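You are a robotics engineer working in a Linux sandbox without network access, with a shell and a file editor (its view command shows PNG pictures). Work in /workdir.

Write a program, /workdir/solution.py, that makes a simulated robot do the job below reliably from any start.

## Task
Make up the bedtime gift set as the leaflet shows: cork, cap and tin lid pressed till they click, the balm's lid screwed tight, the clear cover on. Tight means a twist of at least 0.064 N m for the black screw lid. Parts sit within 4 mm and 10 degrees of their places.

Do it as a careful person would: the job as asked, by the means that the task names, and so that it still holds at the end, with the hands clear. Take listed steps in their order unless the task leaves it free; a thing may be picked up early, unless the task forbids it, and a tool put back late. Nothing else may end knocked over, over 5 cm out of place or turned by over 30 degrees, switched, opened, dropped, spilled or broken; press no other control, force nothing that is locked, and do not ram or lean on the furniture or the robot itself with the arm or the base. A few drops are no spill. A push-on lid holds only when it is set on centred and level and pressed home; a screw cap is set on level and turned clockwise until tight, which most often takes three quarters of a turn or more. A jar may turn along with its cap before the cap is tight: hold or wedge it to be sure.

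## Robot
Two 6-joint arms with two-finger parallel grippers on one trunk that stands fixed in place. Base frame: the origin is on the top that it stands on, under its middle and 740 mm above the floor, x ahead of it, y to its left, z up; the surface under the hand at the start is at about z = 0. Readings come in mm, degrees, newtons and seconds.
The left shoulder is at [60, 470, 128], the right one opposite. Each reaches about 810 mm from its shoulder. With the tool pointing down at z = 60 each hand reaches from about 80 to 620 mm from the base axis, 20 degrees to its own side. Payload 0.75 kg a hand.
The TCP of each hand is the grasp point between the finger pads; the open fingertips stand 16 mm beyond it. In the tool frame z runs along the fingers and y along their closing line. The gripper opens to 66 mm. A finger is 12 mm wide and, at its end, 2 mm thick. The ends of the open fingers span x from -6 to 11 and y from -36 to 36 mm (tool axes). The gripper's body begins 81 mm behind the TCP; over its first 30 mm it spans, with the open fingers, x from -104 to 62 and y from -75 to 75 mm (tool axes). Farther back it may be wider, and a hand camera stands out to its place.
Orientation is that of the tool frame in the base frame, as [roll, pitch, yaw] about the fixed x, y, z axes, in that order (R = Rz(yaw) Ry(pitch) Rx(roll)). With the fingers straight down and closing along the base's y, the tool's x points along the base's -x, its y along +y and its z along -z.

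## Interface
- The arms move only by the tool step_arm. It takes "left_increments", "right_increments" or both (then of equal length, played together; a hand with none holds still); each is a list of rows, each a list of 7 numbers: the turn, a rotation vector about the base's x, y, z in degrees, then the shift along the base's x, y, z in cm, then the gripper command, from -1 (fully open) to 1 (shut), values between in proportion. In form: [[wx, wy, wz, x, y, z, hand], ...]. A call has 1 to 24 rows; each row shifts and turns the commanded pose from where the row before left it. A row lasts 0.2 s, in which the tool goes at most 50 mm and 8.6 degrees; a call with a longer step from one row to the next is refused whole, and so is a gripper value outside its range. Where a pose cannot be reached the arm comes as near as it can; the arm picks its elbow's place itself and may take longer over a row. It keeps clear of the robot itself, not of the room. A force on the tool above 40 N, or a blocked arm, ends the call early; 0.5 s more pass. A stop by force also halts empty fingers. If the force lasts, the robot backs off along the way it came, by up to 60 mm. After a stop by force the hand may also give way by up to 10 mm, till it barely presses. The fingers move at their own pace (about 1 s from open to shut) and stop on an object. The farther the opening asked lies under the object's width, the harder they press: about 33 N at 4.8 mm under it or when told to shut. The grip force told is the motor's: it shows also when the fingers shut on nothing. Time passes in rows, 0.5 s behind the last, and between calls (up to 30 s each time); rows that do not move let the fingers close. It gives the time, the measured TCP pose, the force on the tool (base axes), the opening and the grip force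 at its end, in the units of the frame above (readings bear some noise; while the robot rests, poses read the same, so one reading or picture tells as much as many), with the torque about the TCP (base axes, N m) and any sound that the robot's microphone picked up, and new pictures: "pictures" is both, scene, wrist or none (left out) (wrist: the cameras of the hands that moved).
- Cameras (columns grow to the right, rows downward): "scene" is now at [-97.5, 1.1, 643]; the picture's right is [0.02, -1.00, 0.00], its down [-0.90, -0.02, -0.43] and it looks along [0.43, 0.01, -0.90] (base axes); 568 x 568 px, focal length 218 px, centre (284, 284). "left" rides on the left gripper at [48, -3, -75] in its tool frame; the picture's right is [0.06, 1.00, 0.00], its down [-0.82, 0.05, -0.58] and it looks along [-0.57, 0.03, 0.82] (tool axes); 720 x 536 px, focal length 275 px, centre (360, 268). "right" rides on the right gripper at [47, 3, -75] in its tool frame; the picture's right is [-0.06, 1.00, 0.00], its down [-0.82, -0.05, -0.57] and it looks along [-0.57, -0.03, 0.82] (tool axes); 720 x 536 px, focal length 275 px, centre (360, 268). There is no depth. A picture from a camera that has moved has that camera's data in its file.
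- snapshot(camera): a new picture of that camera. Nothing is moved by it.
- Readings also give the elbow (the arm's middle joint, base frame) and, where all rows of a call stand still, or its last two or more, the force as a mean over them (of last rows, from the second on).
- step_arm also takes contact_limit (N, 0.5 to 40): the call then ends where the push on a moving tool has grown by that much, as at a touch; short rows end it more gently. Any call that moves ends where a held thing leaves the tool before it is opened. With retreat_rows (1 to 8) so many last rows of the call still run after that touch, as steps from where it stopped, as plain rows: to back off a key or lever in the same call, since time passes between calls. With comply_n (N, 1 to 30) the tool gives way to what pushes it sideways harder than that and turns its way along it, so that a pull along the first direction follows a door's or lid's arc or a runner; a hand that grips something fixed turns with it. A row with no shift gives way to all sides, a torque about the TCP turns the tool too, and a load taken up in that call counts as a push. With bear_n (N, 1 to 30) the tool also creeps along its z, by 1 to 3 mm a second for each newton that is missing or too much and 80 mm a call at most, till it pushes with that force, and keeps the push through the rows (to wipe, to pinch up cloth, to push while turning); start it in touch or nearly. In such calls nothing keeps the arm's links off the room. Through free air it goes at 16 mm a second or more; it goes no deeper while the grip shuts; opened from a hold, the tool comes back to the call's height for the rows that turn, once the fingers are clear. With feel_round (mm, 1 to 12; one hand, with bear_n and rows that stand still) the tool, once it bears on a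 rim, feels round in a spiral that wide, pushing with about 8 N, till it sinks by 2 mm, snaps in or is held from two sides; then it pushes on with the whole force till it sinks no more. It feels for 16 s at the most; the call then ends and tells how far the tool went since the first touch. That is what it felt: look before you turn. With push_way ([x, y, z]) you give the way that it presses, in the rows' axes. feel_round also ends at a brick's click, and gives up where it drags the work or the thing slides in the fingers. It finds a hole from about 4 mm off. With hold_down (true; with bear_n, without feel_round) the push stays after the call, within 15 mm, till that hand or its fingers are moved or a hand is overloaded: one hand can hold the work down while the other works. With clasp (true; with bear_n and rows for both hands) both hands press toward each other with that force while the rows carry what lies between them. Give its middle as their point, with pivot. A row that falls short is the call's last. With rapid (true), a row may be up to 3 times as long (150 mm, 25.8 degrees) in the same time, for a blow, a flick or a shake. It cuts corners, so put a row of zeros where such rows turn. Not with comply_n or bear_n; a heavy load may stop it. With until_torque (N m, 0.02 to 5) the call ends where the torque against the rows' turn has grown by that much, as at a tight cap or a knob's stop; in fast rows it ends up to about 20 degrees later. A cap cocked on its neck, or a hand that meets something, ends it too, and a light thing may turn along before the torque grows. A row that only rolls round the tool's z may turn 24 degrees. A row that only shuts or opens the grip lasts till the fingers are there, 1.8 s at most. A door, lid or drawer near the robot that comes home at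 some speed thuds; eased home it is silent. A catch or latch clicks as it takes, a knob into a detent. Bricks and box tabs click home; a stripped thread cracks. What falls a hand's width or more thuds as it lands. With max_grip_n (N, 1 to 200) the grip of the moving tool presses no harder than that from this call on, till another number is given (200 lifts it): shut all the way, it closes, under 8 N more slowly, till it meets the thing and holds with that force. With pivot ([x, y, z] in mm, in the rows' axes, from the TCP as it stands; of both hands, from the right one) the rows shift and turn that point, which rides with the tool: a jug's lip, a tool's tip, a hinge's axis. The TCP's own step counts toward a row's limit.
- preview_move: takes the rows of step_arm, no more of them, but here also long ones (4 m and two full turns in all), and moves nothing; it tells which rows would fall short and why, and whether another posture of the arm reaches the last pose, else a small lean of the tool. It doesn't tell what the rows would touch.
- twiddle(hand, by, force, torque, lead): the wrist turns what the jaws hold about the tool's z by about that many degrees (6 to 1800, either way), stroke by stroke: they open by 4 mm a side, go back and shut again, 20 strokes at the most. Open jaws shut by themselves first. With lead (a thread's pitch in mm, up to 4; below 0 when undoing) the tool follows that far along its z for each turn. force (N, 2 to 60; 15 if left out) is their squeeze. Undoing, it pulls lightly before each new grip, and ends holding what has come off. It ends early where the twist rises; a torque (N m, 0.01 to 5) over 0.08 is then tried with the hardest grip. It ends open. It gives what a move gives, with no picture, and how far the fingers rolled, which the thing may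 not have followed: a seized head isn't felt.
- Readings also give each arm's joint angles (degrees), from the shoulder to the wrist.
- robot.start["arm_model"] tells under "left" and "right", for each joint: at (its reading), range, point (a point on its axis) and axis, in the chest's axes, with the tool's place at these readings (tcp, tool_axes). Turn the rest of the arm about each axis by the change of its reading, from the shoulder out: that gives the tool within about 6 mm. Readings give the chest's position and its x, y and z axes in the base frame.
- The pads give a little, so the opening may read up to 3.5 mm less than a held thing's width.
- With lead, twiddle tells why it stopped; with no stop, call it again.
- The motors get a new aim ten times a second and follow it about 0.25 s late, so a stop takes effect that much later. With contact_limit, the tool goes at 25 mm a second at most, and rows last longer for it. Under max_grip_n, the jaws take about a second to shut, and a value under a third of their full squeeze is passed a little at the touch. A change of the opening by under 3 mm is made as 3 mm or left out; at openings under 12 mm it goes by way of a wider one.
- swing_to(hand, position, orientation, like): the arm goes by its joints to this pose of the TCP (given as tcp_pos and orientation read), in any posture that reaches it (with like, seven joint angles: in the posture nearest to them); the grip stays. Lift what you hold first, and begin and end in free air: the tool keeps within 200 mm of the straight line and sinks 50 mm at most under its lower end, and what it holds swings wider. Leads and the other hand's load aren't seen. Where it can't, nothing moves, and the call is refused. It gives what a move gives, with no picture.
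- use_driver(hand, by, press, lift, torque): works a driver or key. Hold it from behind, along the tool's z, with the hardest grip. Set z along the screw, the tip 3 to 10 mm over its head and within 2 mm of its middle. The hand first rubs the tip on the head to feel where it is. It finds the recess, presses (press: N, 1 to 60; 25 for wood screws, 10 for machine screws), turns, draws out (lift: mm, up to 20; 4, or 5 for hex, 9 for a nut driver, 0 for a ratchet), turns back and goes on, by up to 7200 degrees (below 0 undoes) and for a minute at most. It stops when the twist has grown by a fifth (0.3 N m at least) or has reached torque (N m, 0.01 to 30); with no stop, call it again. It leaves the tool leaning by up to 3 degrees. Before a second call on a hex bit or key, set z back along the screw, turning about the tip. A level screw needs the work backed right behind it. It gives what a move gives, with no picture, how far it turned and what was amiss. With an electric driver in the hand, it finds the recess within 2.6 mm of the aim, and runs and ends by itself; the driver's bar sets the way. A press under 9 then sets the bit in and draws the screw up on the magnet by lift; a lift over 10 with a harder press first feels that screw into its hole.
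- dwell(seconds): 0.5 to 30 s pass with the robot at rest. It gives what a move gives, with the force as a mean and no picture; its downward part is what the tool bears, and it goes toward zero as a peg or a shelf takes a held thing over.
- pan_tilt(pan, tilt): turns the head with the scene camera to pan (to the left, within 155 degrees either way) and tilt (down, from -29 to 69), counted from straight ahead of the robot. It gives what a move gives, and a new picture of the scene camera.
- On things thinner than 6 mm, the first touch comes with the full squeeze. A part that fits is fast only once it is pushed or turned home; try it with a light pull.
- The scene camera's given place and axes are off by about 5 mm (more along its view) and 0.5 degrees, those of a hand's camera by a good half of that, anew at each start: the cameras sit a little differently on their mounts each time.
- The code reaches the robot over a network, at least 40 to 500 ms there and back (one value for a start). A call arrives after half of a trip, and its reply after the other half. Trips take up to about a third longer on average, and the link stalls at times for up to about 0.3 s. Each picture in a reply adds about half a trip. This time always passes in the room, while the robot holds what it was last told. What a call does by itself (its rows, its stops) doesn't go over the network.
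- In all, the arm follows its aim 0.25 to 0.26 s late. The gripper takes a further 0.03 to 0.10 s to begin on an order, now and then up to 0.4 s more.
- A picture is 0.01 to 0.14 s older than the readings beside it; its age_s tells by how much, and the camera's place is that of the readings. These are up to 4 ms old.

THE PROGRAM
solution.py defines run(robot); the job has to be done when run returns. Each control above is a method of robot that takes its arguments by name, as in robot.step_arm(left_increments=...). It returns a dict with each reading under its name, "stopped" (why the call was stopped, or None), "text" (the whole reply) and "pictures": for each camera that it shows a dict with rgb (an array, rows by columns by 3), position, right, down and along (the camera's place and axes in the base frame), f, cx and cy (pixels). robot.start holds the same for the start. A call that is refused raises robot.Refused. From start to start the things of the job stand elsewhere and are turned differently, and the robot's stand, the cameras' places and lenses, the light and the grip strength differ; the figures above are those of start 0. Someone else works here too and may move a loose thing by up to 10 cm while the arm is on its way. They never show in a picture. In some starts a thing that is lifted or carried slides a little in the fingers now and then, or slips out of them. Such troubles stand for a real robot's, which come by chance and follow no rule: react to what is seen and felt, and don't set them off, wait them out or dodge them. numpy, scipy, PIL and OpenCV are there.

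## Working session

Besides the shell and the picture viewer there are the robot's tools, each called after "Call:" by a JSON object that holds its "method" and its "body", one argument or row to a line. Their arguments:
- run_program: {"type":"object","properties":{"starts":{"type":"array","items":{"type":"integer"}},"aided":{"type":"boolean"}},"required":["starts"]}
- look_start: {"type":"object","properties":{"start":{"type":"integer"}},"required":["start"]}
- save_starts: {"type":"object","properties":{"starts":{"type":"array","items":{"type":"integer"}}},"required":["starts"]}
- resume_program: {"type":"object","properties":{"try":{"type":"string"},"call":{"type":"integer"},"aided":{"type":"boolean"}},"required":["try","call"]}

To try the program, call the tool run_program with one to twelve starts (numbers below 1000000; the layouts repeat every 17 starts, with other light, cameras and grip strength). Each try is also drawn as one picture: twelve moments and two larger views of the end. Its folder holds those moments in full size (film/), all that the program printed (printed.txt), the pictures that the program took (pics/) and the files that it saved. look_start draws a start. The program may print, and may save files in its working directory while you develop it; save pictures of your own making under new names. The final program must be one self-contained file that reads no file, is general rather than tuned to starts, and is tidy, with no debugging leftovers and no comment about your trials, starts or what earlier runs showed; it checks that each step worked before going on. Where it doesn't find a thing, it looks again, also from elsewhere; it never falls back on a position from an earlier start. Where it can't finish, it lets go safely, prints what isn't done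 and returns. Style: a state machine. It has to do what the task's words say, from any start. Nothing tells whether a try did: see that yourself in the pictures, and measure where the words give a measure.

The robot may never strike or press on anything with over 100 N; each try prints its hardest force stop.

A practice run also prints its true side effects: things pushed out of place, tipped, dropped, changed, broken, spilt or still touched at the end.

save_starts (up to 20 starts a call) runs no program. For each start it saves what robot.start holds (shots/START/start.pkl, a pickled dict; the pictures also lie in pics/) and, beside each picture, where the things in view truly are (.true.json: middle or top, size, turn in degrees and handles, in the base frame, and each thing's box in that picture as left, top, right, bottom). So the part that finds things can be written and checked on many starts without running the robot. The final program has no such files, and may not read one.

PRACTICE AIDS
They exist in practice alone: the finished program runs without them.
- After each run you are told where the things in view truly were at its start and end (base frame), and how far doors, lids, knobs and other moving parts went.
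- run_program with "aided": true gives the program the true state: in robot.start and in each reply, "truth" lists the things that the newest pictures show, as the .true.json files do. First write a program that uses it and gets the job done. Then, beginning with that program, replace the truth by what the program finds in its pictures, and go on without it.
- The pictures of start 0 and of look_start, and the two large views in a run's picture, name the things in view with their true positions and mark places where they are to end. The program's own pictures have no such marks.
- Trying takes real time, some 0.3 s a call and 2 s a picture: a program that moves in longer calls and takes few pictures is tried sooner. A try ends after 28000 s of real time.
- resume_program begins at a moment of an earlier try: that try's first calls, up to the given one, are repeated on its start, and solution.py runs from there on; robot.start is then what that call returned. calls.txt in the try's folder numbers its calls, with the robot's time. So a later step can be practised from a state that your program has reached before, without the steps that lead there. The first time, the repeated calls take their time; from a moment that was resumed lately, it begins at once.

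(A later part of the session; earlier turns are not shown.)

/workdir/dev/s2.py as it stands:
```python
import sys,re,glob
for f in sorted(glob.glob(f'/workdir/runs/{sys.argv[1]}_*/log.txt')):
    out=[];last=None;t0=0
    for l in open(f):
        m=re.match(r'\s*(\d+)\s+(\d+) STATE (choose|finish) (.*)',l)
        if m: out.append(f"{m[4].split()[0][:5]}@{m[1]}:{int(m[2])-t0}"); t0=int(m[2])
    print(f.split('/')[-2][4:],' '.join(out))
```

```bash
cd /workdir; cat src/i_job.py; cat dev/trace.py dev/main.py build.sh dev/lg.sh dev/ed.py
```

```text
# ---------------------------------------------------------------- the job

ATTEMPTS = 7  # troubles that one part may bring before the job is given up
TIP = (3.4, 0, 17.06)  # the end of the shut fingers, in the tool frame


class Job:
    """A state machine: each state does one thing, checks it, and names the next state."""

    def __init__(self, robot):
        self.robot = robot
        self.world = World(robot)
        self.to_do = list(FITS)
        self.arm = self.world.arms["left"]
        self.part = self.fit = self.plan = self.home = None
        self.shunned, self.troubles, self.fast = [], 0, False

    def run(self, state="survey"):
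        while state:
            trace_state(self, state)  #D
            try:
                state = getattr(self, state)()
            except (Trouble, self.robot.Refused) as trouble:
                print(f"{state}: {trouble}")
                note("TROUBLE", state, trouble)  #D
                self.troubles += 1
                state = "recover" if self.troubles < ATTEMPTS else "finish" if self.troubles < ATTEMPTS + 3 else None
        print("Not done: " + ", ".join(self.to_do) if self.to_do else "The gift set is made up.")

    # ------------------------------------------------------------ states

    def survey(self):
        world = self.world
        for arm in world.arms.values():
            world.fit(arm.view(), arm.fingers)
        self.glance(self.robot.start, "box", *BOARDS)
        for arm in world.arms.values():
            world.scan(arm.view(), seek=False)
        for arm in world.arms.values():
            self.park(arm)
        for tilt in (60, 45):
            if not world.parts["leaflet"].trust:
                self.glance(self.robot.pan_tilt(pan=0, tilt=tilt), "leaflet", "box", *BOARDS)
        box = world.parts["box"]
        for board in [world.parts[name] for name in reversed(BOARDS) if world.parts[name].trust]:
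            arm = self.nearest_idle(board.pose()[:2, 3])
            for spot in around(board, 55):
                self.look_over(arm, spot, 300)
            self.find(box)
            self.look_over(arm, box.pose()[:2, 3], 170)
        for name in FITS:
            self.find(world.parts[name])
        return "choose"

    def choose(self):
        if not self.to_do:
            return "finish"
        self.part, self.fit = self.world.parts[self.to_do[0]], FITS[self.to_do[0]]
        self.plan, self.shunned, self.troubles, self.fast = None, [], 0, False
        return "approach"

    def approach(self):
        """Hovers over the part, and makes sure that it and its neighbours are where they were."""
        world, part = self.world, self.part
        for _ in range(4):
            self.find(world.parts["box"])
            self.find(part)
            self.plan = self.choose_grip()
            arm = self.arm = self.plan.arm
            self.take_turn(arm)
            arm.opening = self.plan.opening
            expected = part.pose()
            self.travel(arm, raised(expected @ self.plan.hold, self.clearing() + 20))
            there = part in world.scan(arm.view())
            strayed = motion(part.pose(), expected)
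            free = world.terrain(part).room(apply(part.pose() @ self.plan.hold, hand_points(arm.opening)))
            if there and free and norm(strayed[:3]) < 15 and norm(strayed[3:]) < 0.2:
                return "grasp"
        raise Trouble(f"the {part.name} is not where it seems to be")

    def grasp(self):
        world, arm, part, fit, plan = self.world, self.arm, self.part, self.fit, self.plan
        arm.go(raised(part.pose() @ plan.hold, 0.5), 12, look=True)
        if world.fit(arm.view(), part, on_plane(3, 3)) is False:
            part.trust = 0.0
            raise Trouble(f"the {part.name} is not between the fingers")
        for _ in range(5):
            error = gap(part.pose() @ plan.hold, arm.pose())
            note("grip err", deg6(error))  #D
            if norm(error[:3] * (1, 1, 1 if fit.closure else 0.5)) < 1.7:
                break
            arm.correct(0.75 * error)
        self.home, middle = part.pose(), shift(*fit.point)
        planned = inv(plan.hold) @ middle
        astray = gap(inv(arm.pose()) @ self.home @ middle, planned) * (1, 0, 1, 0, 1, 0)
        arm.set_fingers(0, fit.force)
        note("closed", arm.width, "of", plan.width, "force", arm.squeeze)  #D
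        if not self.gripping():
            raise Trouble(f"the fingers have missed the {part.name}")
        world.belief.put(part, arm.hand, nudge(planned, astray) @ inv(middle), doubt(0, 0))
        world.belief.loosen(part, self.in_fingers(0.9, 2.5))
        arm.load, arm.sounds = part, ""
        arm.go(raised(arm.pose(), 25), 8, look=True)
        self.check_load(arm.view())
        note("in hand vs plan", deg6(motion(inv(part.value), plan.hold)), "width", arm.width)  #D
        return "carry"

    def carry(self):
        world, arm, box = self.world, self.arm, self.world.parts["box"]
        for _ in range(3):
            self.find(box)
            self.take_turn(arm)
            self.travel(arm, within_reach(arm, self.hand_for(self.fit.entry + 32)))
            view = arm.view()
            self.check_load(view)
            if self.check_host(view, on_plane(5, 2.5)):
                return "insert"
            box.trust = 0.0
        raise Trouble("the box is not where it seems to be")

    def insert(self):
        arm, entry = self.arm, self.fit.entry
        for attempt in range(5):
            self.line_up()
            for depth, wiggle in ((self.offset()[2] - entry + 5, 0), (6, self.shake() / 2), (9, self.shake())):
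                if self.offset()[2] > entry - 3:
                    arm.sink(self.part.pose()[:3, 3], depth, wiggle)
                    note("sunk", depth, deg6(self.offset()), arm.reply[arm.side + "_force"])  #D
            if self.offset()[2] < entry - 3:
                for beyond in (3, 8):
                    height = self.offset()[2]
                    if height > 1.2:
                        arm.follow([self.hand_for(h) for h in np.linspace(height, -beyond, 2 + int(height / 3))[1:]],
                                   look=True, free=False)
                        note("down", deg6(self.offset()), arm.reply[arm.side + "_force"])  #D
            view = arm.view()
            self.check_load(view)
            self.check_host(view, on_plane(2, 1))
            note("seen", deg6(self.offset()), "entry", entry, self.robot.told(self.part.name))  #D
            if self.seated():
                return "screw" if self.fit.closure == "screw" else "release"
        raise Trouble(f"the {self.part.name} does not go into its place")

    def screw(self):
        arm = self.arm
        for _ in range(3):
            arm.read(self.robot.twiddle(hand=arm.side, by=720, force=20, torque=0.1, lead=2))
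            arm.let_drift()
            note("TWIDDLE", arm.reply["text"][:700].replace("\n", " | "), deg6(self.offset()))  #D
            self.fast = "tight" in arm.reply["text"] or "rose" in arm.reply["text"]
            if self.fast:
                break
        return "release"

    def release(self):
        world, arm, part = self.world, self.arm, self.part
        self.let_go()
        world.belief.put(part, world.parts[self.fit.host], self.fit.place @ turn("z", self.plan.spin),
                         doubt((0.6, 0.6, 0.8 + bool(self.fit.closure)), (1, 1, 1.5 * bool(part.shape.period))))
        world.belief.loosen(world.parts["box"], on_plane(1, 0.5))
        return "inspect"

    def inspect(self):
        world, arm, part = self.world, self.arm, self.part
        self.travel(arm, within_reach(arm, raised(part.pose() @ self.plan.hold, self.clearing())))
        view = arm.view()
        self.check_host(view, on_plane(3, 1.5), least=0.55)
        there = world.fit(view, part, doubt((3, 3, 9), (6, 7, 3 * bool(part.shape.period))))
        note("RESULT", part.name, there, deg6(self.offset()), self.robot.told(part.name), "box", self.robot.told("box"))  #D
        self.fast = self.fast or "snap" in arm.sounds
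        if there is False or not self.seated():
            world.belief.hand_over(part, None)
            part.trust *= bool(there)
            raise Trouble(f"the {part.name} does not sit in its place")
        if self.fit.closure == "press" and not self.fast:
            return "press"
        self.to_do.pop(0)
        return "choose"

    def press(self):
        """Presses a lid home with the ends of the shut fingers."""
        world, arm, part = self.world, self.arm, self.part
        facing = frame(arm.pose()[:3, :3]) @ shift(*-np.array(TIP))

        def top():
            return apply(part.pose(), (0, 0, part.shape.height))

        arm.set_fingers(0)
        arm.go(shift(*top() + (0, 0, 7)) @ facing, 8, shake=3)
        for _ in range(4):
            error = gap(shift(*top() + (0, 0, 5)) @ facing, arm.pose())
            note("tip err", deg6(error))  #D
            if norm(error[:2]) < 1.5:
                break
            arm.correct(error)
        arm.sink(top(), apply(arm.pose(), TIP)[2] - top()[2] + 4)
        touching = arm.q
        note("touch", apply(arm.pose(), TIP) - top(), arm.reply[arm.side + "_force"])  #D
        try:
            for force in (8, 14, 19, 24, 28, 32, 36):
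                if "snap" not in arm.sounds:
                    arm.bear(touching, apply(arm.pose(), TIP), force)
                    note("press", force, apply(arm.pose(), TIP) - top(), arm.reply[arm.side + "_force"], self.robot.told(part.name))  #D
        except Trouble:
            pass
        arm.bear(touching, top(), 0)
        world.belief.loosen(part, doubt((0.5, 0.5, 2), (1, 1, 0)))
        world.belief.loosen(world.parts["box"], on_plane(1, 0.5))
        arm.go(raised(arm.pose(), 15), 8)
        arm.opening = self.plan.opening
        if "snap" not in arm.sounds:
            raise Trouble(f"the {part.name} has not clicked")
        return "inspect"

    def recover(self):
        world, arm, part = self.world, self.arm, self.part
        if not part:
            return "survey"
        arm.play([], 1)
        if arm.load and not self.gripping():
            if norm(self.offset()[:2]) < 25:
                return "release"
            world.stand(part, upright(*part.pose()[:2, 3], 0))
            part.trust, part.looks, arm.load = 0.0, part.shape, None
        if arm.load and self.troubles % 2:
            return "carry"
        if arm.load:
            self.put_back()
        elif self.plan:
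            arm.set_fingers(max(arm.width, self.plan.opening))
        if part.parent:
            return "inspect"
        self.shunned += [self.plan] if self.plan else []
        return "approach"

    def finish(self):
        if self.arm.load:
            self.put_back()
        for arm in self.world.arms.values():
            self.park(arm)
        return None

    # ------------------------------------------------------------ looking

    def glance(self, reply, *names):
        """Seeks large things in a picture of the scene camera."""
        world = self.world
        view = world.scene(reply)
        for part in [world.parts[name] for name in names if not world.parts[name].trust]:
            world.search(view, [part])
            if part.trust:
                world.belief.loosen(part, on_plane(3, 1.5))
                part.trust = FOUND

    def nearest_idle(self, spot):
        idle = [arm for arm in self.world.arms.values() if not arm.load]
        return min(idle, key=lambda arm: norm(arm.chain.shoulder[:2] - spot))

    def look_over(self, arm, spot, height):
        self.take_turn(arm)
        arm.opening = WIDEST
        self.travel(arm, overlook(arm, spot, height))
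        self.world.scan(arm.view())

    def find(self, part):
        """Looks from ever farther afield until the part shows."""
        last = around(part, 0) + around(part, 70) if part.value is not None else []
        places = [spot for other in self.world.present() if other.name in FLATS for spot in around(other, 80)]
        table = [np.array((x, y)) for y in (450, 150, -150, -450) for x in (200, 400)]
        for spot in last + places + table:
            if part.trust:
                return
            self.look_over(self.nearest_idle(spot), spot, 240)
        if not part.trust:
            self.troubles += 3
            raise Trouble(f"the {part.name} is not to be seen")

    def check_host(self, view, wider, least=0.45):
        """Updates the box and what bears the part in it; tells whether the box is there."""
        world, host = self.world, self.world.parts[self.fit.host]
        there = world.fit(view, world.parts["box"], wider, least=least, slack=0.3 if host.parent else 0.1)
        for part in (world.parts["foam"], host if host.name not in FLATS else None):
            if part and part.parent and part is not self.part:
                world.belief.loosen(part, on_plane(0.3, 0.15 * bool(part.shape.period)))
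                world.fit(view, part)
        return there is not False

    def check_load(self, view):
        """Updates where the part sits in the fingers."""
        world, part = self.world, self.part
        if not self.gripping():
            raise Trouble(f"the {part.name} has slipped out")
        world.belief.loosen(part, self.in_fingers(0.15, 0.2))
        if self.fit.soft:
            grip, scale = inv(part.value), (self.arm.width + 0.8) / self.plan.width
            part.looks = part.shape.mapped(grip @ np.diag([1, scale, 1, 1]) @ inv(grip))
        if not (self.fit.soft and part.shape.period):  # a squashed part's corners tell nothing
            world.fit(view, part, self.in_fingers(3, 5), self.in_fingers(7, 14))

    # ------------------------------------------------------------ moving

    def travel(self, arm, goal, look=True):
        arm.follow(route(self.world, arm, goal), look)
        if arm.adrift:
            arm.anchor()

    def parking(self, arm):
        x, y, _ = arm.chain.shoulder
        return overlook(arm, (x + 270, y - 70 * np.sign(y)), 260)

    def park(self, arm):
        if norm(arm.pose()[:3, 3] - self.parking(arm)[:3, 3]) > 40 or arm.adrift:
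            self.travel(arm, self.parking(arm), look=False)

    def take_turn(self, arm):
        """Gets the other arm out of this one's way."""
        for other in self.world.arms.values():
            if other is not arm:
                self.park(other)

    def choose_grip(self):
        where = self.part.pose()[:3, 3]
        for arm in sorted(self.world.arms.values(), key=lambda a: norm(a.chain.shoulder - where)):
            plan = plan_transfer(self.world, arm, self.part, self.shunned)
            if plan:
                return plan
        raise Trouble(f"no grip on the {self.part.name} leaves room for the hand")

    def line_up(self):
        """Brings the part just over its place, so that the shoulder's arc leads into it."""
        arm, part, entry = self.arm, self.part, self.fit.entry
        large = part.shape.radius > 50
        watched = large and not self.fit.soft
        if self.offset()[2] > entry + 20:
            arm.go(self.hand_for(entry + 14), 7)
        elif self.offset()[2] < entry + 8:
            arm.go(raised(arm.pose(), entry + 12 - self.offset()[2]), 7)
        arm.go(self.hand_for(entry + 4.5), 4, look=True, shake=self.shake())
        for attempt in range(9):
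            if attempt < 2 or watched:
                view = arm.view()
                self.check_load(view)
                self.check_host(view, on_plane(2, 1))
            error, point = -self.offset(), part.pose()[:3, 3]
            over, arc = -error[2] - entry, arm.rates(point)[:3, SHOULDER]
            error[:2] += over * arc[:2] / arc[2]
            error[5] *= bool(part.shape.period)
            note("hover", deg6(error), "over", over)  #D
            astray = norm(error[:2]) + abs(error[5]) * part.shape.radius * 0.7
            if not 1.0 < over < 9 or astray > 4:
                arm.go(self.hand_for(entry + 11), 4)
                arm.go(self.hand_for(entry + 4.5), 4, look=attempt < 1 or watched, shake=self.shake())
            elif astray > (1.0 if self.fit.soft else 0.55 if large else 0.8):
                arm.trim(point, error, self.shake(), look=attempt < 1 or watched)
            else:
                return

    def let_go(self):
        arm, part = self.arm, self.part
        self.world.belief.hand_over(part, None)
        part.looks, arm.load = part.shape, None
        arm.set_fingers(self.plan.width + 9)

    def put_back(self):
        """Sets the part down where it was taken from."""
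        arm, part = self.arm, self.part
        self.travel(arm, raised(self.home, 12) @ inv(part.value), look=False)
        arm.go(raised(self.home, -2) @ inv(part.value), 4, free=False)
        self.let_go()
        self.world.belief.put(part, None, self.home, doubt((3, 3, 0.5), (0.3, 0.3, 3)))

    # ------------------------------------------------------------ measures

    def seat(self):
        return self.world.parts[self.fit.host].pose() @ self.fit.place @ turn("z", self.plan.spin)

    def hand_for(self, height):
        """The hand's pose that has the part so high over its place."""
        return raised(self.seat(), height) @ inv(self.part.value)

    def offset(self):
        return gap(self.part.pose(), self.seat())

    def seated(self):
        """Whether the part is in its place; a lid that is not yet fast may stand proud."""
        offset = self.offset()
        proud = self.fit.entry - 2.5 if self.fit.closure and not self.fast else 3.0
        slant = 8 if self.part.shape.radius < 50 else 2
        return norm(offset[:2]) < 3 and offset[2] < proud and np.degrees(norm(offset[3:5])) < slant

    def clearing(self):
        """How far the hand has to rise from its hold to be well clear of the part."""
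        return self.part.shape.height - self.fit.point[2] + 32

    def shake(self):
        return 1.5 if self.part.shape.radius > 50 else 3.0

    def gripping(self):
        arm, width = self.arm, self.plan.width
        return arm.squeeze > 3.5 and (4 if self.fit.soft else width - 6) < arm.width < width + 5

    def in_fingers(self, mm, degrees):
        """The doubt of the held part's pose, if it may have slid and turned so much in the fingers."""
        A = adjoint(inv(self.part.value) @ shift(PAD, 0, self.fit.depth))
        return A @ doubt((mm, 0.6 * mm, mm), (0.6 * degrees, degrees, 0.6 * degrees)) @ A.T


def around(part, apart):
    """The part's middle, or two spots so far before and behind it."""
    return [part.pose()[:2, 3] + (x, 0) for x in sorted({-apart, apart})]


# ---------------------------------------------------------------- DEV
import pickle, time
np.set_printoptions(precision=2, suppress=True, linewidth=200, sign=' ')
DEV = dict(calls=0, t=0, shots={}, n=0)
TRUE = {'box':'purple gift box base','foam':'pink foam insert','salts jar':'bath salts jar','mist bottle':'pillow mist bottle','candle tin':'travel candle tin','purple roll-on':'purple roll-on oil','green roll-on':'green roll-on oil','balm jar':'square balm jar','tea caddy':'teal tea caddy','cork':'cork stopper','spray cap':'white spray cap','tin lid':'copper tin lid','screw lid':'black screw lid','cover':'clear gift cover','goods board':'gift goods board','packaging board':'gift packaging board','leaflet':'gift set leaflet'}


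def note(*a):
    f = lambda x: f'{x:.2f}' if isinstance(x, (float, np.floating)) else str(x)
    with open('log.txt', 'a') as o:
        o.write(f"{DEV['calls']:3d} {DEV['t']:5.0f} " + ' '.join(map(f, a)) + '\n')


def deg6(d):
    return np.r_[d[:3], np.degrees(d[3:])]


def trace_state(job, state):
    if state in ('approach', 'carry', 'press', 'screw') and not job.troubles:
        checkpoint(job, state)
    note('STATE', state, job.part and job.part.name)
    if state == 'choose' and not job.part:
        for n, p in job.world.parts.items():
            T = job.robot.pose(n)
            note('  map', n, f'{p.trust:.2f}', None if p.value is None else deg6(gap(p.pose(), T))[[0, 1, 2, 5]] if T is not None else p.pose()[:3, 3])


def trace_fit(world, view, part, m, extra, good, least):
    if m.seen < .12 or (least > .5 and not good):
        return
    pose = world.belief.guess(part, view.camera)[0]
    note(f"   fit {part.name} {'ok' if good else 'BAD'} s{m.support:.2f} v{m.seen:.2f} u{m.surprise:.0f}", 'wide' if np.any(extra) else '', deg6(motion(m.pose, pose)))
    trace_draw(world, view, part, m.pose, good)


def trace_search(world, view, part, m):
    note(f"   search {part.name} w{weight(m):.2f} s{m.support:.2f} v{m.seen:.2f}", '' if m.pose is None else (view.camera.pose() @ m.pose)[:3, 3]) if weight(m) > .3 else 0
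    if weight(m) > .35: trace_draw(world, view, part, m.pose, weight(m) >= .5)


def trace_draw(world, view, part, pose, good):
    if not hasattr(view, 'canvas'):
        view.canvas = cv2.resize((255 * (view.rgb / 255.) ** .75).astype(np.uint8)[..., ::-1], None, fx=2, fy=2, interpolation=cv2.INTER_CUBIC)
        DEV['n'] += 1
        view.file = f"v{DEV['calls']:03d}_{DEV['n'] % 10}.jpg"
    pts = view.lines(part.looks, pose, world.blockers(view, *world.laden(part)[0]))[0]
    for u in view.project(apply(pose, pts)) * 2 + .5:
        cv2.circle(view.canvas, tuple(np.int32(u * 16)), 16, (0, 255, 0) if good else (0, 0, 255), -1, cv2.LINE_AA, 4)
    cv2.imwrite(view.file, view.canvas, [cv2.IMWRITE_JPEG_QUALITY, 85])


class Spy:
    def __init__(s, robot):
        s.r = robot; s.start = robot.start; s.Refused = robot.Refused; s.truth = {}; s.see(robot.start)

    def see(s, r):
        for t in r.get('truth') or []:
            s.truth[t['name']] = t
        DEV['t'] = r.get('time_s', DEV['t'])

    def __getattr__(s, name):
        f = getattr(s.r, name)
        def g(*a, **k):
            r = f(*a, **k); DEV['calls'] += 1; s.see(r)
            with open('replies.pkl', 'ab') as o:
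                pickle.dump((DEV['calls'], name, k, {q: v for q, v in r.items() if q != 'pictures'}), o)
            odd = {q: v for q, v in r.items() if v and not q.startswith(('left_', 'right_', 'chest', 'head', 'left joints', 'right joints')) and q not in ('pictures', 'text', 'truth', 'time_s', 'taken', 'stops so far')}
            if odd:
                note('!!', name, odd)
            return r
        return g

    def told(s, name):
        t = s.truth.get(TRUE[name])
        return t and (t['centre'], t['yaw'], t['tilt'], t['foot_top_z'])

    def pose(s, name):
        t = s.truth.get(TRUE[name])
        return t and upright(*t['centre'][:2], t['foot_top_z'][0], wrap(t['yaw'] + 90, 180)) @ shift(-20.5 * (name == 'leaflet'), 0, 0)


def checkpoint(job, tag=''):
    arms = list(job.world.arms.values()); keep = [job.world.robot] + [a.reply for a in arms]
    job.world.robot = job.robot = None
    for a in arms:
        a.robot = None; a.reply = {k: v for k, v in a.reply.items() if k != 'pictures'}
    class P(pickle.Pickler):
        def reducer_override(self, o):
            return NotImplemented
        def persistent_id(self, o):
            if isinstance(o, type) and globals().get(o.__name__) is o: return 'class', o.__name__
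            for n, sh in SHAPES.items():
                if o is sh: return 'shape', n
    import copyreg, io
    b = io.BytesIO(); P(b, 4).dump((job, DEV['calls']))
    open(f"state{DEV['calls']:03d}.pkl", 'wb').write(b.getvalue())
    job.world.robot = job.robot = keep[0]
    for a, r in zip(arms, keep[1:]):
        a.robot = keep[0]; a.reply = r
    note('CHECKPOINT', tag)


def restore(data, robot):
    import io
    class U(pickle.Unpickler):
        def persistent_load(self, p):
            return globals()[p[1]] if p[0] == 'class' else SHAPES[p[1]] if p[0] == 'shape' else fingers(66)
    job, DEV['calls'] = U(io.BytesIO(data)).load()
    job.world.robot = job.robot = robot
    for a in job.world.arms.values():
        a.robot = robot
    return job


def run(robot):
    Job(Spy(robot)).run()
#!/bin/sh
# usage: build.sh [extra files]; concatenates src/*.py (and the extras) into solution.py
cd /workdir; cat src/*.py "$@" > solution.py
#!/bin/bash
# lg.sh run from to [exclude regex]
awk -v a=$2 -v b=$3 '$1>=a && $1<=b' /workdir/runs/$1/log.txt | sed -E "s/\"[a-z]* joints allow a turn about the tool's z of\": \[[-0-9., ]*\],? ?//; s/'stops so far': '[^']*',? ?//; s/\(the readings are from.*//" | grep -v '{}$' | grep -Ev "${4:-XXXX}" | sed -E 's/ +/ /g; s/\[ /[/g; s/ \]/]/g' | cut -c1-${W:-170}
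def sub(path,*pairs):
    s=open(path).read()
    for a,b in pairs:
        assert s.count(a)==1,(path,a,s.count(a))
        s=s.replace(a,b)
    open(path,'w').write(s)
```

```bash
cd /workdir; python3 dev/s2.py 014; grep -n "STATE" runs/014_start0/log.txt | head -30; W=170 dev/lg.sh 014_start0 15 110 'fit (fingers|goods|packag|salts|mist|candle|purple|green|balm|tea|cork|spray|tin|screw|cover)|search' | head -150
```

```text
start0 None@12:65 foam@118:228 salts@134:42 mist@147:38 candl@163:41 tin@188:59 spray@300:256 cork@321:52 tea@373:120
start1 None@12:60 foam@29:49 salts@42:36 mist@56:37 candl@69:33 tin@91:49 spray@158:140 cork@188:71 tea@223:82 balm@235:35 screw@256:92 green@289:85 purpl@302:40 cover@318:46 cover@318:0
start13 None@12:56 foam@45:71 salts@60:38 mist@71:32 candl@84:32 tin@96:31 spray@116:45 cork@169:114 tea@238:147
start2 None@12:60 foam@58:108 salts@71:36 mist@84:37 candl@97:34 tin@112:34 spray@142:69 cork@170:62 tea@249:182
start5 None@12:70 foam@89:154 salts@104:38 mist@115:31 candl@128:33 tin@148:44 spray@180:65 cork@210:68 tea@260:110
start8 None@12:67 foam@29:48 salts@48:51 mist@63:44 candl@77:41 tin@101:57 spray@138:94 cork@180:104 tea@243:155
1:  0     0 STATE survey None
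59: 12    65 STATE choose None
78: 12    65 STATE approach foam
83: 13    70 STATE grasp foam
89: 16    79 STATE carry foam
90: 17    85 STATE insert foam
124: 56   161 STATE recover foam
125: 57   162 STATE carry foam
126: 58   164 STATE insert foam
164: 95   237 STATE recover foam
165: 99   248 STATE approach foam
170:100   250 STATE grasp foam
176:104   260 STATE carry foam
177:105   265 STATE insert foam
188:116   289 STATE release foam
189:117   291 STATE inspect foam
193:118   293 STATE choose foam
195:118   293 STATE approach salts jar
204:120   301 STATE grasp salts jar
214:126   313 STATE carry salts jar
218:127   318 STATE insert salts jar
233:132   330 STATE release salts jar
234:133   333 STATE inspect salts jar
239:134   335 STATE choose salts jar
241:134   335 STATE approach mist bottle
251:135   341 STATE grasp mist bottle
258:138   349 STATE carry mist bottle
262:139   354 STATE insert mist bottle
278:145   368 STATE release mist bottle
279:146   371 STATE inspect mist bottle
 15 77 closed 23.50 of 26 force 8.90
 16 79 in hand vs plan [0.72 -0. 0.64 -0. -0.18 -0.] width 20.90
 16 79 CHECKPOINT carry
 16 79 STATE carry foam
 17 85 STATE insert foam
 19 89 hover [0.28 -0.78 -29.47 -0.29 -0.08 -0.55] over 1.47
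 20 92 hover [-0.46 -0.26 -32.73 -0.12 0.27 0.38] over 4.73
 21 94 hover [-0.61 0.6 -31.31 0.2 -0.01 -0.48] over 3.31
 22 95 hover [0.05 -0.41 -31.18 -0.08 -0.13 0.18] over 3.18
 23 97 sunk 8.18 [-0.14 0.49 28.16 0.36 0.25 -0.44] [-9.6, 20.3, 2.1]
 24 99 sunk 6 [0.03 0.53 27.75 0.36 0.26 -0.34] [2.8, -8.4, 10.1]
 25 102 sunk 9 [0.67 0.09 27.5 0.37 0.18 0.16] [4.3, -10.6, 11.6]
 26 102 seen [0.67 0.09 27.5 0.37 0.18 0.16] entry 28.00 ([299.0, -73.0, 44.0], -85.0, 1, [33.0, 55.0])
 28 106 hover [-0.36 -0.59 -27.14 -0.28 -0.16 -0.06] over -0.86
 30 111 hover [-1.12 -1.88 -27.74 -0.4 0.03 0.02] over -0.26
 32 116 hover [-0.9 0.25 -36.32 0.33 0.52 -0.05] over 8.32
 33 117 hover [1.3 -0.62 -36.05 0.21 -0.1 -0.07] over 8.05
 34 119 hover [0.16 0.23 -35.1 0.37 0.23 0.14] over 7.10
 35 122 sunk 12.10 [0.26 -0.02 31.14 0.02 -0.18 -0.18] [-1.3, 3.7, 2.4]
 36 124 sunk 6 [-0.56 -0.31 33.07 -0.01 0.01 -0.59] [-3.8, 6.0, 0.8]
 37 126 sunk 9 [0.09 -0.75 31.94 -0.11 0.01 -0.2] [-2.9, 6.9, 1.7]
 38 126 seen [0.09 -0.75 31.94 -0.11 0.01 -0.2] entry 28.00 ([299.0, -74.0, 49.0], -85.0, 1, [37.0, 60.0])
 40 130 hover [0.17 -0.24 -33.46 0.21 -0.1 -0.18] over 5.46
 41 133 sunk 10.46 [0.3 -0.01 30.51 0.09 0.03 -0.17] [1.0, -1.8, 3.4]
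 42 135 sunk 6 [-0.69 0.96 28.25 0.57 0.19 -0.21] [-2.0, 5.7, 0.9]
 43 137 sunk 9 [-1.47 0.64 26.44 0.45 0.39 0.08] [-2.2, 3.7, 2.7]
 44 137 seen [-1.47 0.64 26.44 0.45 0.39 0.08] entry 28.00 ([298.0, -72.0, 44.0], -85.0, 0, [33.0, 54.0])
 46 142 hover [-0.08 0.16 -33.41 0.08 0.18 -0.09] over 5.41
 47 144 sunk 10.41 [-0.64 0.68 27.72 0.47 0.17 -0.32] [-10.9, 23.7, -3.3]
 48 147 sunk 6 [-1.17 0.32 26.44 0.36 0.26 -0.33] [1.3, -1.0, 2.4]
 49 149 sunk 9 [-1.3 0.69 26.45 0.58 0.2 0.09] [-7.9, 17.7, -0.7]
 50 149 seen [-1.3 0.69 26.45 0.58 0.2 0.09] entry 28.00 ([297.0, -72.0, 44.0], -85.0, 1, [33.0, 55.0])
 52 154 hover [0.35 -0.18 -34.26 0.3 0.01 -0.07] over 6.26
 53 157 sunk 11.26 [-0.46 0.88 31.23 0.19 0.05 -0.06] [-8.5, 19.1, -1.3]
 54 159 sunk 6 [-0.19 0.1 33.1 0.01 -0.08 -0.19] [3.8, -9.5, 4.0]
 55 161 sunk 9 [-0.72 -0.55 33.49 -0.11 0.12 0.19] [3.9, -6.7, 3.4]
 56 161 seen [-0.72 -0.55 33.49 -0.11 0.12 0.19] entry 28.00 ([298.0, -74.0, 51.0], -84.0, 1, [39.0, 62.0])
 56 161 TROUBLE insert the foam does not go into its place
 56 161 STATE recover foam
 57 162 STATE carry foam
 58 164 STATE insert foam
 60 169 fit box ok s0.53 v0.14 u4 [1.67 -1.12 0.95 -0.02 0.05 0.1]
 60 169 hover [2.72 -0.08 -37.84 0.34 0.01 0.06] over 9.84
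 62 173 fit box ok s0.53 v0.14 u2 [0.38 -0.25 -0.05 0.13 0.04 -0.05]
 62 173 hover [1.24 0.39 -37.72 0.56 0.57 -0.25] over 9.72
 64 178 hover [0.74 -0.58 -31.88 0.13 0.02 -0.03] over 3.88
 65 180 sunk 8.88 [-0.72 0.76 27.59 0.16 0.01 -0.02] [-4.1, 11.3, 0.0]
 66 182 sunk 6 [-1. 0.44 29.12 0.05 0.09 -0.44] [1.0, -3.3, 3.4]
 67 185 sunk 9 [-0.39 1.02 26. 0.25 0.12 -0.1] [0.0, 0.8, 1.7]
 68 185 seen [-0.39 1.02 26. 0.25 0.12 -0.1] entry 28.00 ([300.0, -72.0, 44.0], -85.0, 0, [34.0, 55.0])
 70 189 fit box ok s0.55 v0.12 u1 [0.13 -0.12 0.19 0.17 -0. -0.02]
 70 189 hover [0.57 -0.7 -35.69 0.34 0.17 -0.22] over 7.69
 71 191 fit box ok s0.56 v0.13 u2 [0.67 -0.12 0.14 0.16 0.02 0.03]
 71 191 hover [0.71 0.01 -36.55 0.66 0.26 0.13] over 8.55
 72 194 sunk 13.55 [-1. 0.2 25.76 0.18 0.25 -0.1] [-11.5, 23.7, -2.4]
 73 196 sunk 6 [-0.72 0.13 25.36 0.1 0.14 -0.21] [-10.9, 23.1, -2.3]
 74 198 sunk 9 [-0.14 -0.33 25.23 -0.08 0.03 0.18] [5.2, -12.6, 9.9]
 75 198 seen [-0.14 -0.33 25.23 -0.08 0.03 0.18] entry 28.00 ([301.0, -73.0, 44.0], -84.0, 0, [34.0, 54.0])
 77 203 hover [-0.89 -0.53 -32.46 0.32 0.32 0.07] over 4.46
 78 205 hover [-0.38 -0.98 -34.67 0.23 0.2 -0.03] over 6.67
 79 207 hover [-0.02 -0.13 -36.32 0.54 0.13 -0.29] over 8.32
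 80 209 sunk 13.32 [-0.79 -1.17 29.74 -0.28 0.2 0.04] [-11.6, 23.6, -3.2]
 81 211 sunk 6 [-1.12 -1.58 32.31 -0.38 0.18 -0.18] [-7.1, 13.3, -1.1]
 82 214 sunk 9 [-0.46 -1.65 29.46 -0.36 0.1 0.33] [4.5, -9.0, 3.7]
 83 214 seen [-0.46 -1.65 29.46 -0.36 0.1 0.33] entry 28.00 ([301.0, -74.0, 48.0], -84.0, 0, [37.0, 59.0])
 85 218 fit box ok s0.56 v0.13 u1 [0.15 -0.08 0.05 0.23 -0.01 0.01]
 85 218 hover [-0.38 -0.2 -36.63 0.67 0.28 -0.09] over 8.63
 86 221 sunk 13.63 [-0.26 0.14 33.13 -0.29 -0.13 0.05] [-5.6, 9.4, 0.0]
 87 223 sunk 6 [-0.87 -0.73 36.37 -0.4 -0.06 -0.28] [-8.5, 17.7, -2.0]
 88 225 sunk 9 [-0.61 -0.82 31.62 -0.38 -0.14 0.24] [4.3, -9.6, 3.4]
 89 225 seen [-0.61 -0.82 31.62 -0.38 -0.14 0.24] entry 28.00 ([301.0, -74.0, 50.0], -84.0, 0, [39.0, 61.0])
 91 230 fit box ok s0.57 v0.12 u1 [0.18 -0.27 0.18 0.22 0.02 0.03]
 91 230 hover [0.88 0.04 -35.49 0.82 0.15 0.03] over 7.49
 92 233 sunk 12.49 [-1.55 -0.83 32.07 -0.62 -0.13 -0.09] [-3.8, 7.1, 1.3]
 93 235 sunk 6 [-1.32 -1.24 34.43 -0.52 -0.12 -0.39] [-1.6, 3.4, 0.7]
 94 237 sunk 9 [-1.63 -0.13 29.74 -0.12 0.04 0.17] [-9.7, 19.7, -2.4]
 95 237 seen [-1.63 -0.13 29.74 -0.12 0.04 0.17] entry 28.00 ([300.0, -73.0, 49.0], -84.0, 0, [38.0, 59.0])
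 95 237 TROUBLE insert the foam does not go into its place
 95 237 STATE recover foam
 99 248 STATE approach foam
 99 248 plan left foam cost 9.00 yaw -16.88 9.21 lean 7.00 spin 0.00 stretch 0.96
100 250 fit foam ok s0.88 v0.51 u2 [1.53 -0.34 -0.62 -0.11 -0.26 -2.7]
100 250 STATE grasp foam
101 253 fit foam ok s0.75 v0.26 u5 [0.24 0.33 -0.01 0.15 -0.4 0.28]
101 253 grip err [1.03 2.77 0.24 -0.29 -0.71 0.82]
102 255 grip err [0.86 0.47 2.1 0.08 -0.53 0.34]
103 258 closed 24.10 of 26 force 8.80
104 260 in hand vs plan [0.91 0. 2. -0. 0.47 -0.] width 21.20
104 260 STATE carry foam
105 265 STATE insert foam
107 270 hover [-0.25 -2.36 -27.91 -0.63 0.03 -0.53] over -0.09
109 274 hover [0.01 -1.01 -33. -0.04 0.11 -0.45] over 5.00
110 276 hover [0.87 0.19 -33.67 0.27 0.07 0.38] over 5.67
```

```bash
cd /workdir; W=900 dev/lg.sh 014_start1 235 256 'search|fit (fingers|goods|packag|salts|mist|candle|purple|green|tea|cork|spray|tin|cover)' 
```

```text
235 592 fit box ok s0.70 v0.80 u1 [-0.03 0.09 -0.09 -0.13 -0.02 -0.05]
235 592 fit foam ok s0.80 v0.25 u0 [0.07 -0.1 0.07 0. -0.02 0.04]
235 592 fit balm jar ok s0.91 v0.82 u5 [1.24 0.27 -0.66 0.08 -0.49 0.2]
235 592 RESULT balm jar True [1.19 -0.14 -0.62 -0.09 -0.47 0.19] ([264.0, 32.0, 29.0], -110.0, 0, [6.0, 51.0]) box ([303.0, 38.0, 17.0], -110.0, 0, [0.0, 34.0])
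235 592 STATE choose balm jar
235 592 CHECKPOINT approach
235 592 STATE approach screw lid
235 592 plan right screw lid cost 4.28 yaw 7.38 71.11 lean 0.06 spin 90.00 stretch 0.92
236 598 fit screw lid ok s0.75 v1.00 u2 [0.65 -0.18 -0.11 0.01 -0.02 0.02]
236 598 STATE grasp screw lid
237 600 fit screw lid ok s0.51 v1.00 u1 [0.41 0.2 -0.29 -0.02 -0.01 -0.01]
237 600 grip err [-0.4 2.03 -0.21 0.13 0.12 0.35]
238 602 grip err [0.5 1.44 0.19 0.24 0.04 0.25]
239 603 closed 33.10 of 34 force 33.30
240 605 fit screw lid ok s0.74 v0.90 u6 [0.39 -0.07 1.02 -3.09 0.37 -0.48]
240 605 in hand vs plan [1.15 -0.9 1.16 -3.07 -0.38 -0.47] width 33.10
240 605 CHECKPOINT carry
240 605 STATE carry screw lid
241 609 fit screw lid ok s0.73 v0.91 u1 [0.02 -0.04 -0.11 -0.3 -0.23 -0.44]
241 609 fit box ok s0.68 v0.51 u1 [-0. -0.06 0.33 0.05 -0.1 -0.08]
241 609 fit foam ok s0.89 v0.20 u1 [0.06 0.02 0.25 0.02 -0.06 -0.04]
241 609 fit balm jar ok s0.80 v0.34 u1 [-0.19 -0.13 -0.18 -0.06 0.21 -0.01]
241 609 STATE insert screw lid
243 614 fit screw lid ok s0.65 v0.91 u1 [-0.08 -0.03 -0.02 -0.22 0.22 -0.35]
243 614 fit box ok s0.63 v0.48 u1 [0.01 -0.17 -0.18 -0.01 0.05 0.05]
243 614 fit foam ok s0.86 v0.21 u0 [-0.04 -0.14 0.05 -0.02 0.03 -0.03]
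243 614 fit balm jar ok s0.90 v0.16 u1 [0.21 -0.21 -0.12 -0.04 -0.03 -0.07]
243 614 hover [-1.04 0.89 -12.32 0.44 0.43 0.] over 5.02
244 617 fit screw lid ok s0.66 v0.90 u0 [0.03 0.01 -0.03 -0.07 0. -0.11]
244 617 fit box ok s0.65 v0.47 u0 [-0.06 0.05 -0.02 -0.02 0. 0.01]
244 617 fit foam ok s0.85 v0.18 u1 [-0.04 0.13 0.08 -0.03 -0.01 0.04]
244 617 fit balm jar ok s0.94 v0.16 u1 [-0.13 -0.01 0.08 -0.01 0.03 0.14]
244 617 hover [0.94 -0.32 -12.49 0.22 0.06 0.] over 5.19
245 620 hover [-0.08 -0.07 -12.49 0.12 0.09 0.] over 5.19
246 622 sunk 10.19 [-0.1 0.05 5.88 -0.52 0.34 -0.79] [0.6, -1.1, 5.2]
247 624 sunk 6 [-0.53 -0.27 2.87 -0.82 0.42 -0.29] [-7.9, -15.7, 1.9]
248 625 down [0.54 -0.06 2.85 0.62 -0.4 -0.18] [6.2, 12.7, 6.9]
249 626 down [0.45 0.7 2.66 0.81 -0.45 0.22] [0.8, 1.6, 16.2]
249 626 fit screw lid ok s0.63 v0.91 u0 [-0.02 0.01 -0.08 -0.02 -0.08 -0.06]
249 626 fit box ok s0.62 v0.45 u1 [0.02 -0.26 -0.18 -0.02 -0. -0.05]
249 626 fit foam ok s0.84 v0.22 u1 [-0.05 -0.32 0.02 0.01 0. -0.07]
249 626 fit balm jar ok s0.85 v0.15 u8 [-0.58 -0.44 0.39 -0.07 0.18 0.06]
249 626 seen [1.13 1.2 2.32 0.9 -0.68 0.16] entry 7.30 ([264.0, 31.0, 54.0], 163.0, 3, [46.0, 61.0])
249 626 CHECKPOINT screw
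249 626 STATE screw screw lid
250 669 !! twiddle {'stopped': 'the force on the tool changed by as much as was asked; the commanded pose is now the measured one', 'fingers rolled': 161.0, 'strokes': 3}
250 669 TWIDDLE time_s: 669.0 | left_tcp_pos: [334.3, 389.9, 271.2] | left_orientation: [-176.9, 3.9, 166.7] | left_force: [-0.8, -0.2, 0.4] | left_wrist_torque: [-0.02, 0.0, 0.0] | left_grip_width: 35.1 | left_gripper_force: 0.0 | left_joint angles: [14.2, -16.1, 0.0, 99.0, 3.0, 93.2, 0.9] | left_elbow: [34.9, 476.1, 433.0] | right_tcp_pos: [267.0, 31.1, 106.8] | right_orientation: [-176.5, -2.7, 121.5] | right_force: [-4.5, -10.0, -4.4] | right_wrist_torque: [0.31, -0.19, -0.03] | right_grip_width: 65.9 | right_gripper_force: 0.0 | right_joint angles: [66.0, 42.5, 0.0, 48.1, 4.2, 90.8, 124.4] | right_elbow: [159.9, -245.1, 309.0] | chest position: [-0.2, 0.0, 128.1] | chest axes: [[1.0, 0.0, 0.0], [0.0, 1.0, 0.0], [0.0, 0.0, 1.0]] | head pan, [2.83 0.93 43.22 -9.05 2.41 -132.06]
251 673 !! twiddle {'stopped': 'the jaws are shut, and hold nothing'}
251 673 TWIDDLE time_s: 673.2 | left_tcp_pos: [334.3, 389.9, 271.2] | left_orientation: [-176.9, 3.9, 166.7] | left_force: [-1.0, 0.6, 0.2] | left_mean force: [-0.08, -0.1, 0.02] | left_wrist_torque: [0.01, 0.01, -0.02] | left_grip_width: 35.1 | left_gripper_force: 0.1 | left_joint angles: [14.2, -16.1, 0.0, 99.0, 3.0, 93.2, 0.9] | left_elbow: [34.9, 476.1, 433.0] | right_tcp_pos: [266.6, 31.1, 107.5] | right_orientation: [-176.4, -2.6, 121.5] | right_force: [-2.7, -7.1, -2.6] | right_mean force: [-3.08, -6.8, -3.12] | right_wrist_torque: [0.25, -0.21, -0.03] | right_grip_width: 0.0 | right_gripper_force: 4.4 | right_joint angles: [66.0, 42.5, 0.0, 47.9, 4.2, 91.0, 124.4] | right_elbow: [159.9, -245.1, 309.0] | chest position: [-0.2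, 0.0, 128.1 [2.41 0.88 43.92 -9.16 2.27 -132.06]
252 675 !! twiddle {'stopped': 'the jaws are shut, and hold nothing'}
252 675 TWIDDLE time_s: 675.4 | left_tcp_pos: [334.3, 389.9, 271.2] | left_orientation: [-176.9, 3.9, 166.7] | left_force: [-0.4, 0.6, -0.3] | left_mean force: [-0.1, 0.04, -0.05] | left_wrist_torque: [0.01, 0.0, 0.01] | left_grip_width: 35.1 | left_gripper_force: 0.0 | left_joint angles: [14.2, -16.1, 0.0, 99.0, 3.0, 93.2, 0.9] | left_elbow: [34.9, 476.1, 433.0] | right_tcp_pos: [266.5, 31.1, 107.7] | right_orientation: [-176.4, -2.6, 121.5] | right_force: [-2.5, -5.1, -2.1] | right_mean force: [-2.21, -5.74, -2.44] | right_wrist_torque: [0.19, -0.13, -0.02] | right_grip_width: 0.0 | right_gripper_force: 3.7 | right_joint angles: [66.0, 42.5, 0.0, 47.9, 4.2, 91.0, 124.4] | right_elbow: [159.9, -245.1, 309.0] | chest position: [-0.2, 0.0, 128.1 [2.31 0.88 44.12 -9.16 2.27 -132.06]
252 675 STATE release screw lid
253 677 STATE inspect screw lid
256 684 fit box ok s0.63 v0.63 u3 [-0.07 1.03 0.53 -0.14 0.09 -0.]
256 684 fit foam ok s0.88 v0.21 u1 [0.14 -0.01 0.12 0.01 0.1 -0.02]
256 684 fit balm jar ok s0.81 v0.16 u9 [-0.06 0.87 -0.3 0.01 -0.12 -0.46]
256 684 fit screw lid ok s0.87 v0.77 u6 [1.49 -0.2 0.34 -0.12 0.3 -0.02]
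256 684 RESULT screw lid True [0.63 1.22 0.35 -0.26 -0.03 -0.] ([264.0, 33.0, 52.0], 2.0, 0, [45.0, 58.0]) box ([303.0, 38.0, 17.0], -110.0, 0, [0.0, 34.0])
256 684 STATE choose screw lid
256 684 CHECKPOINT approach
256 684 STATE approach green roll-on
256 684 plan right green roll-on cost 5.18 yaw 67.42 40.69 lean 21.13 spin 0.00 stretch 0.90
```

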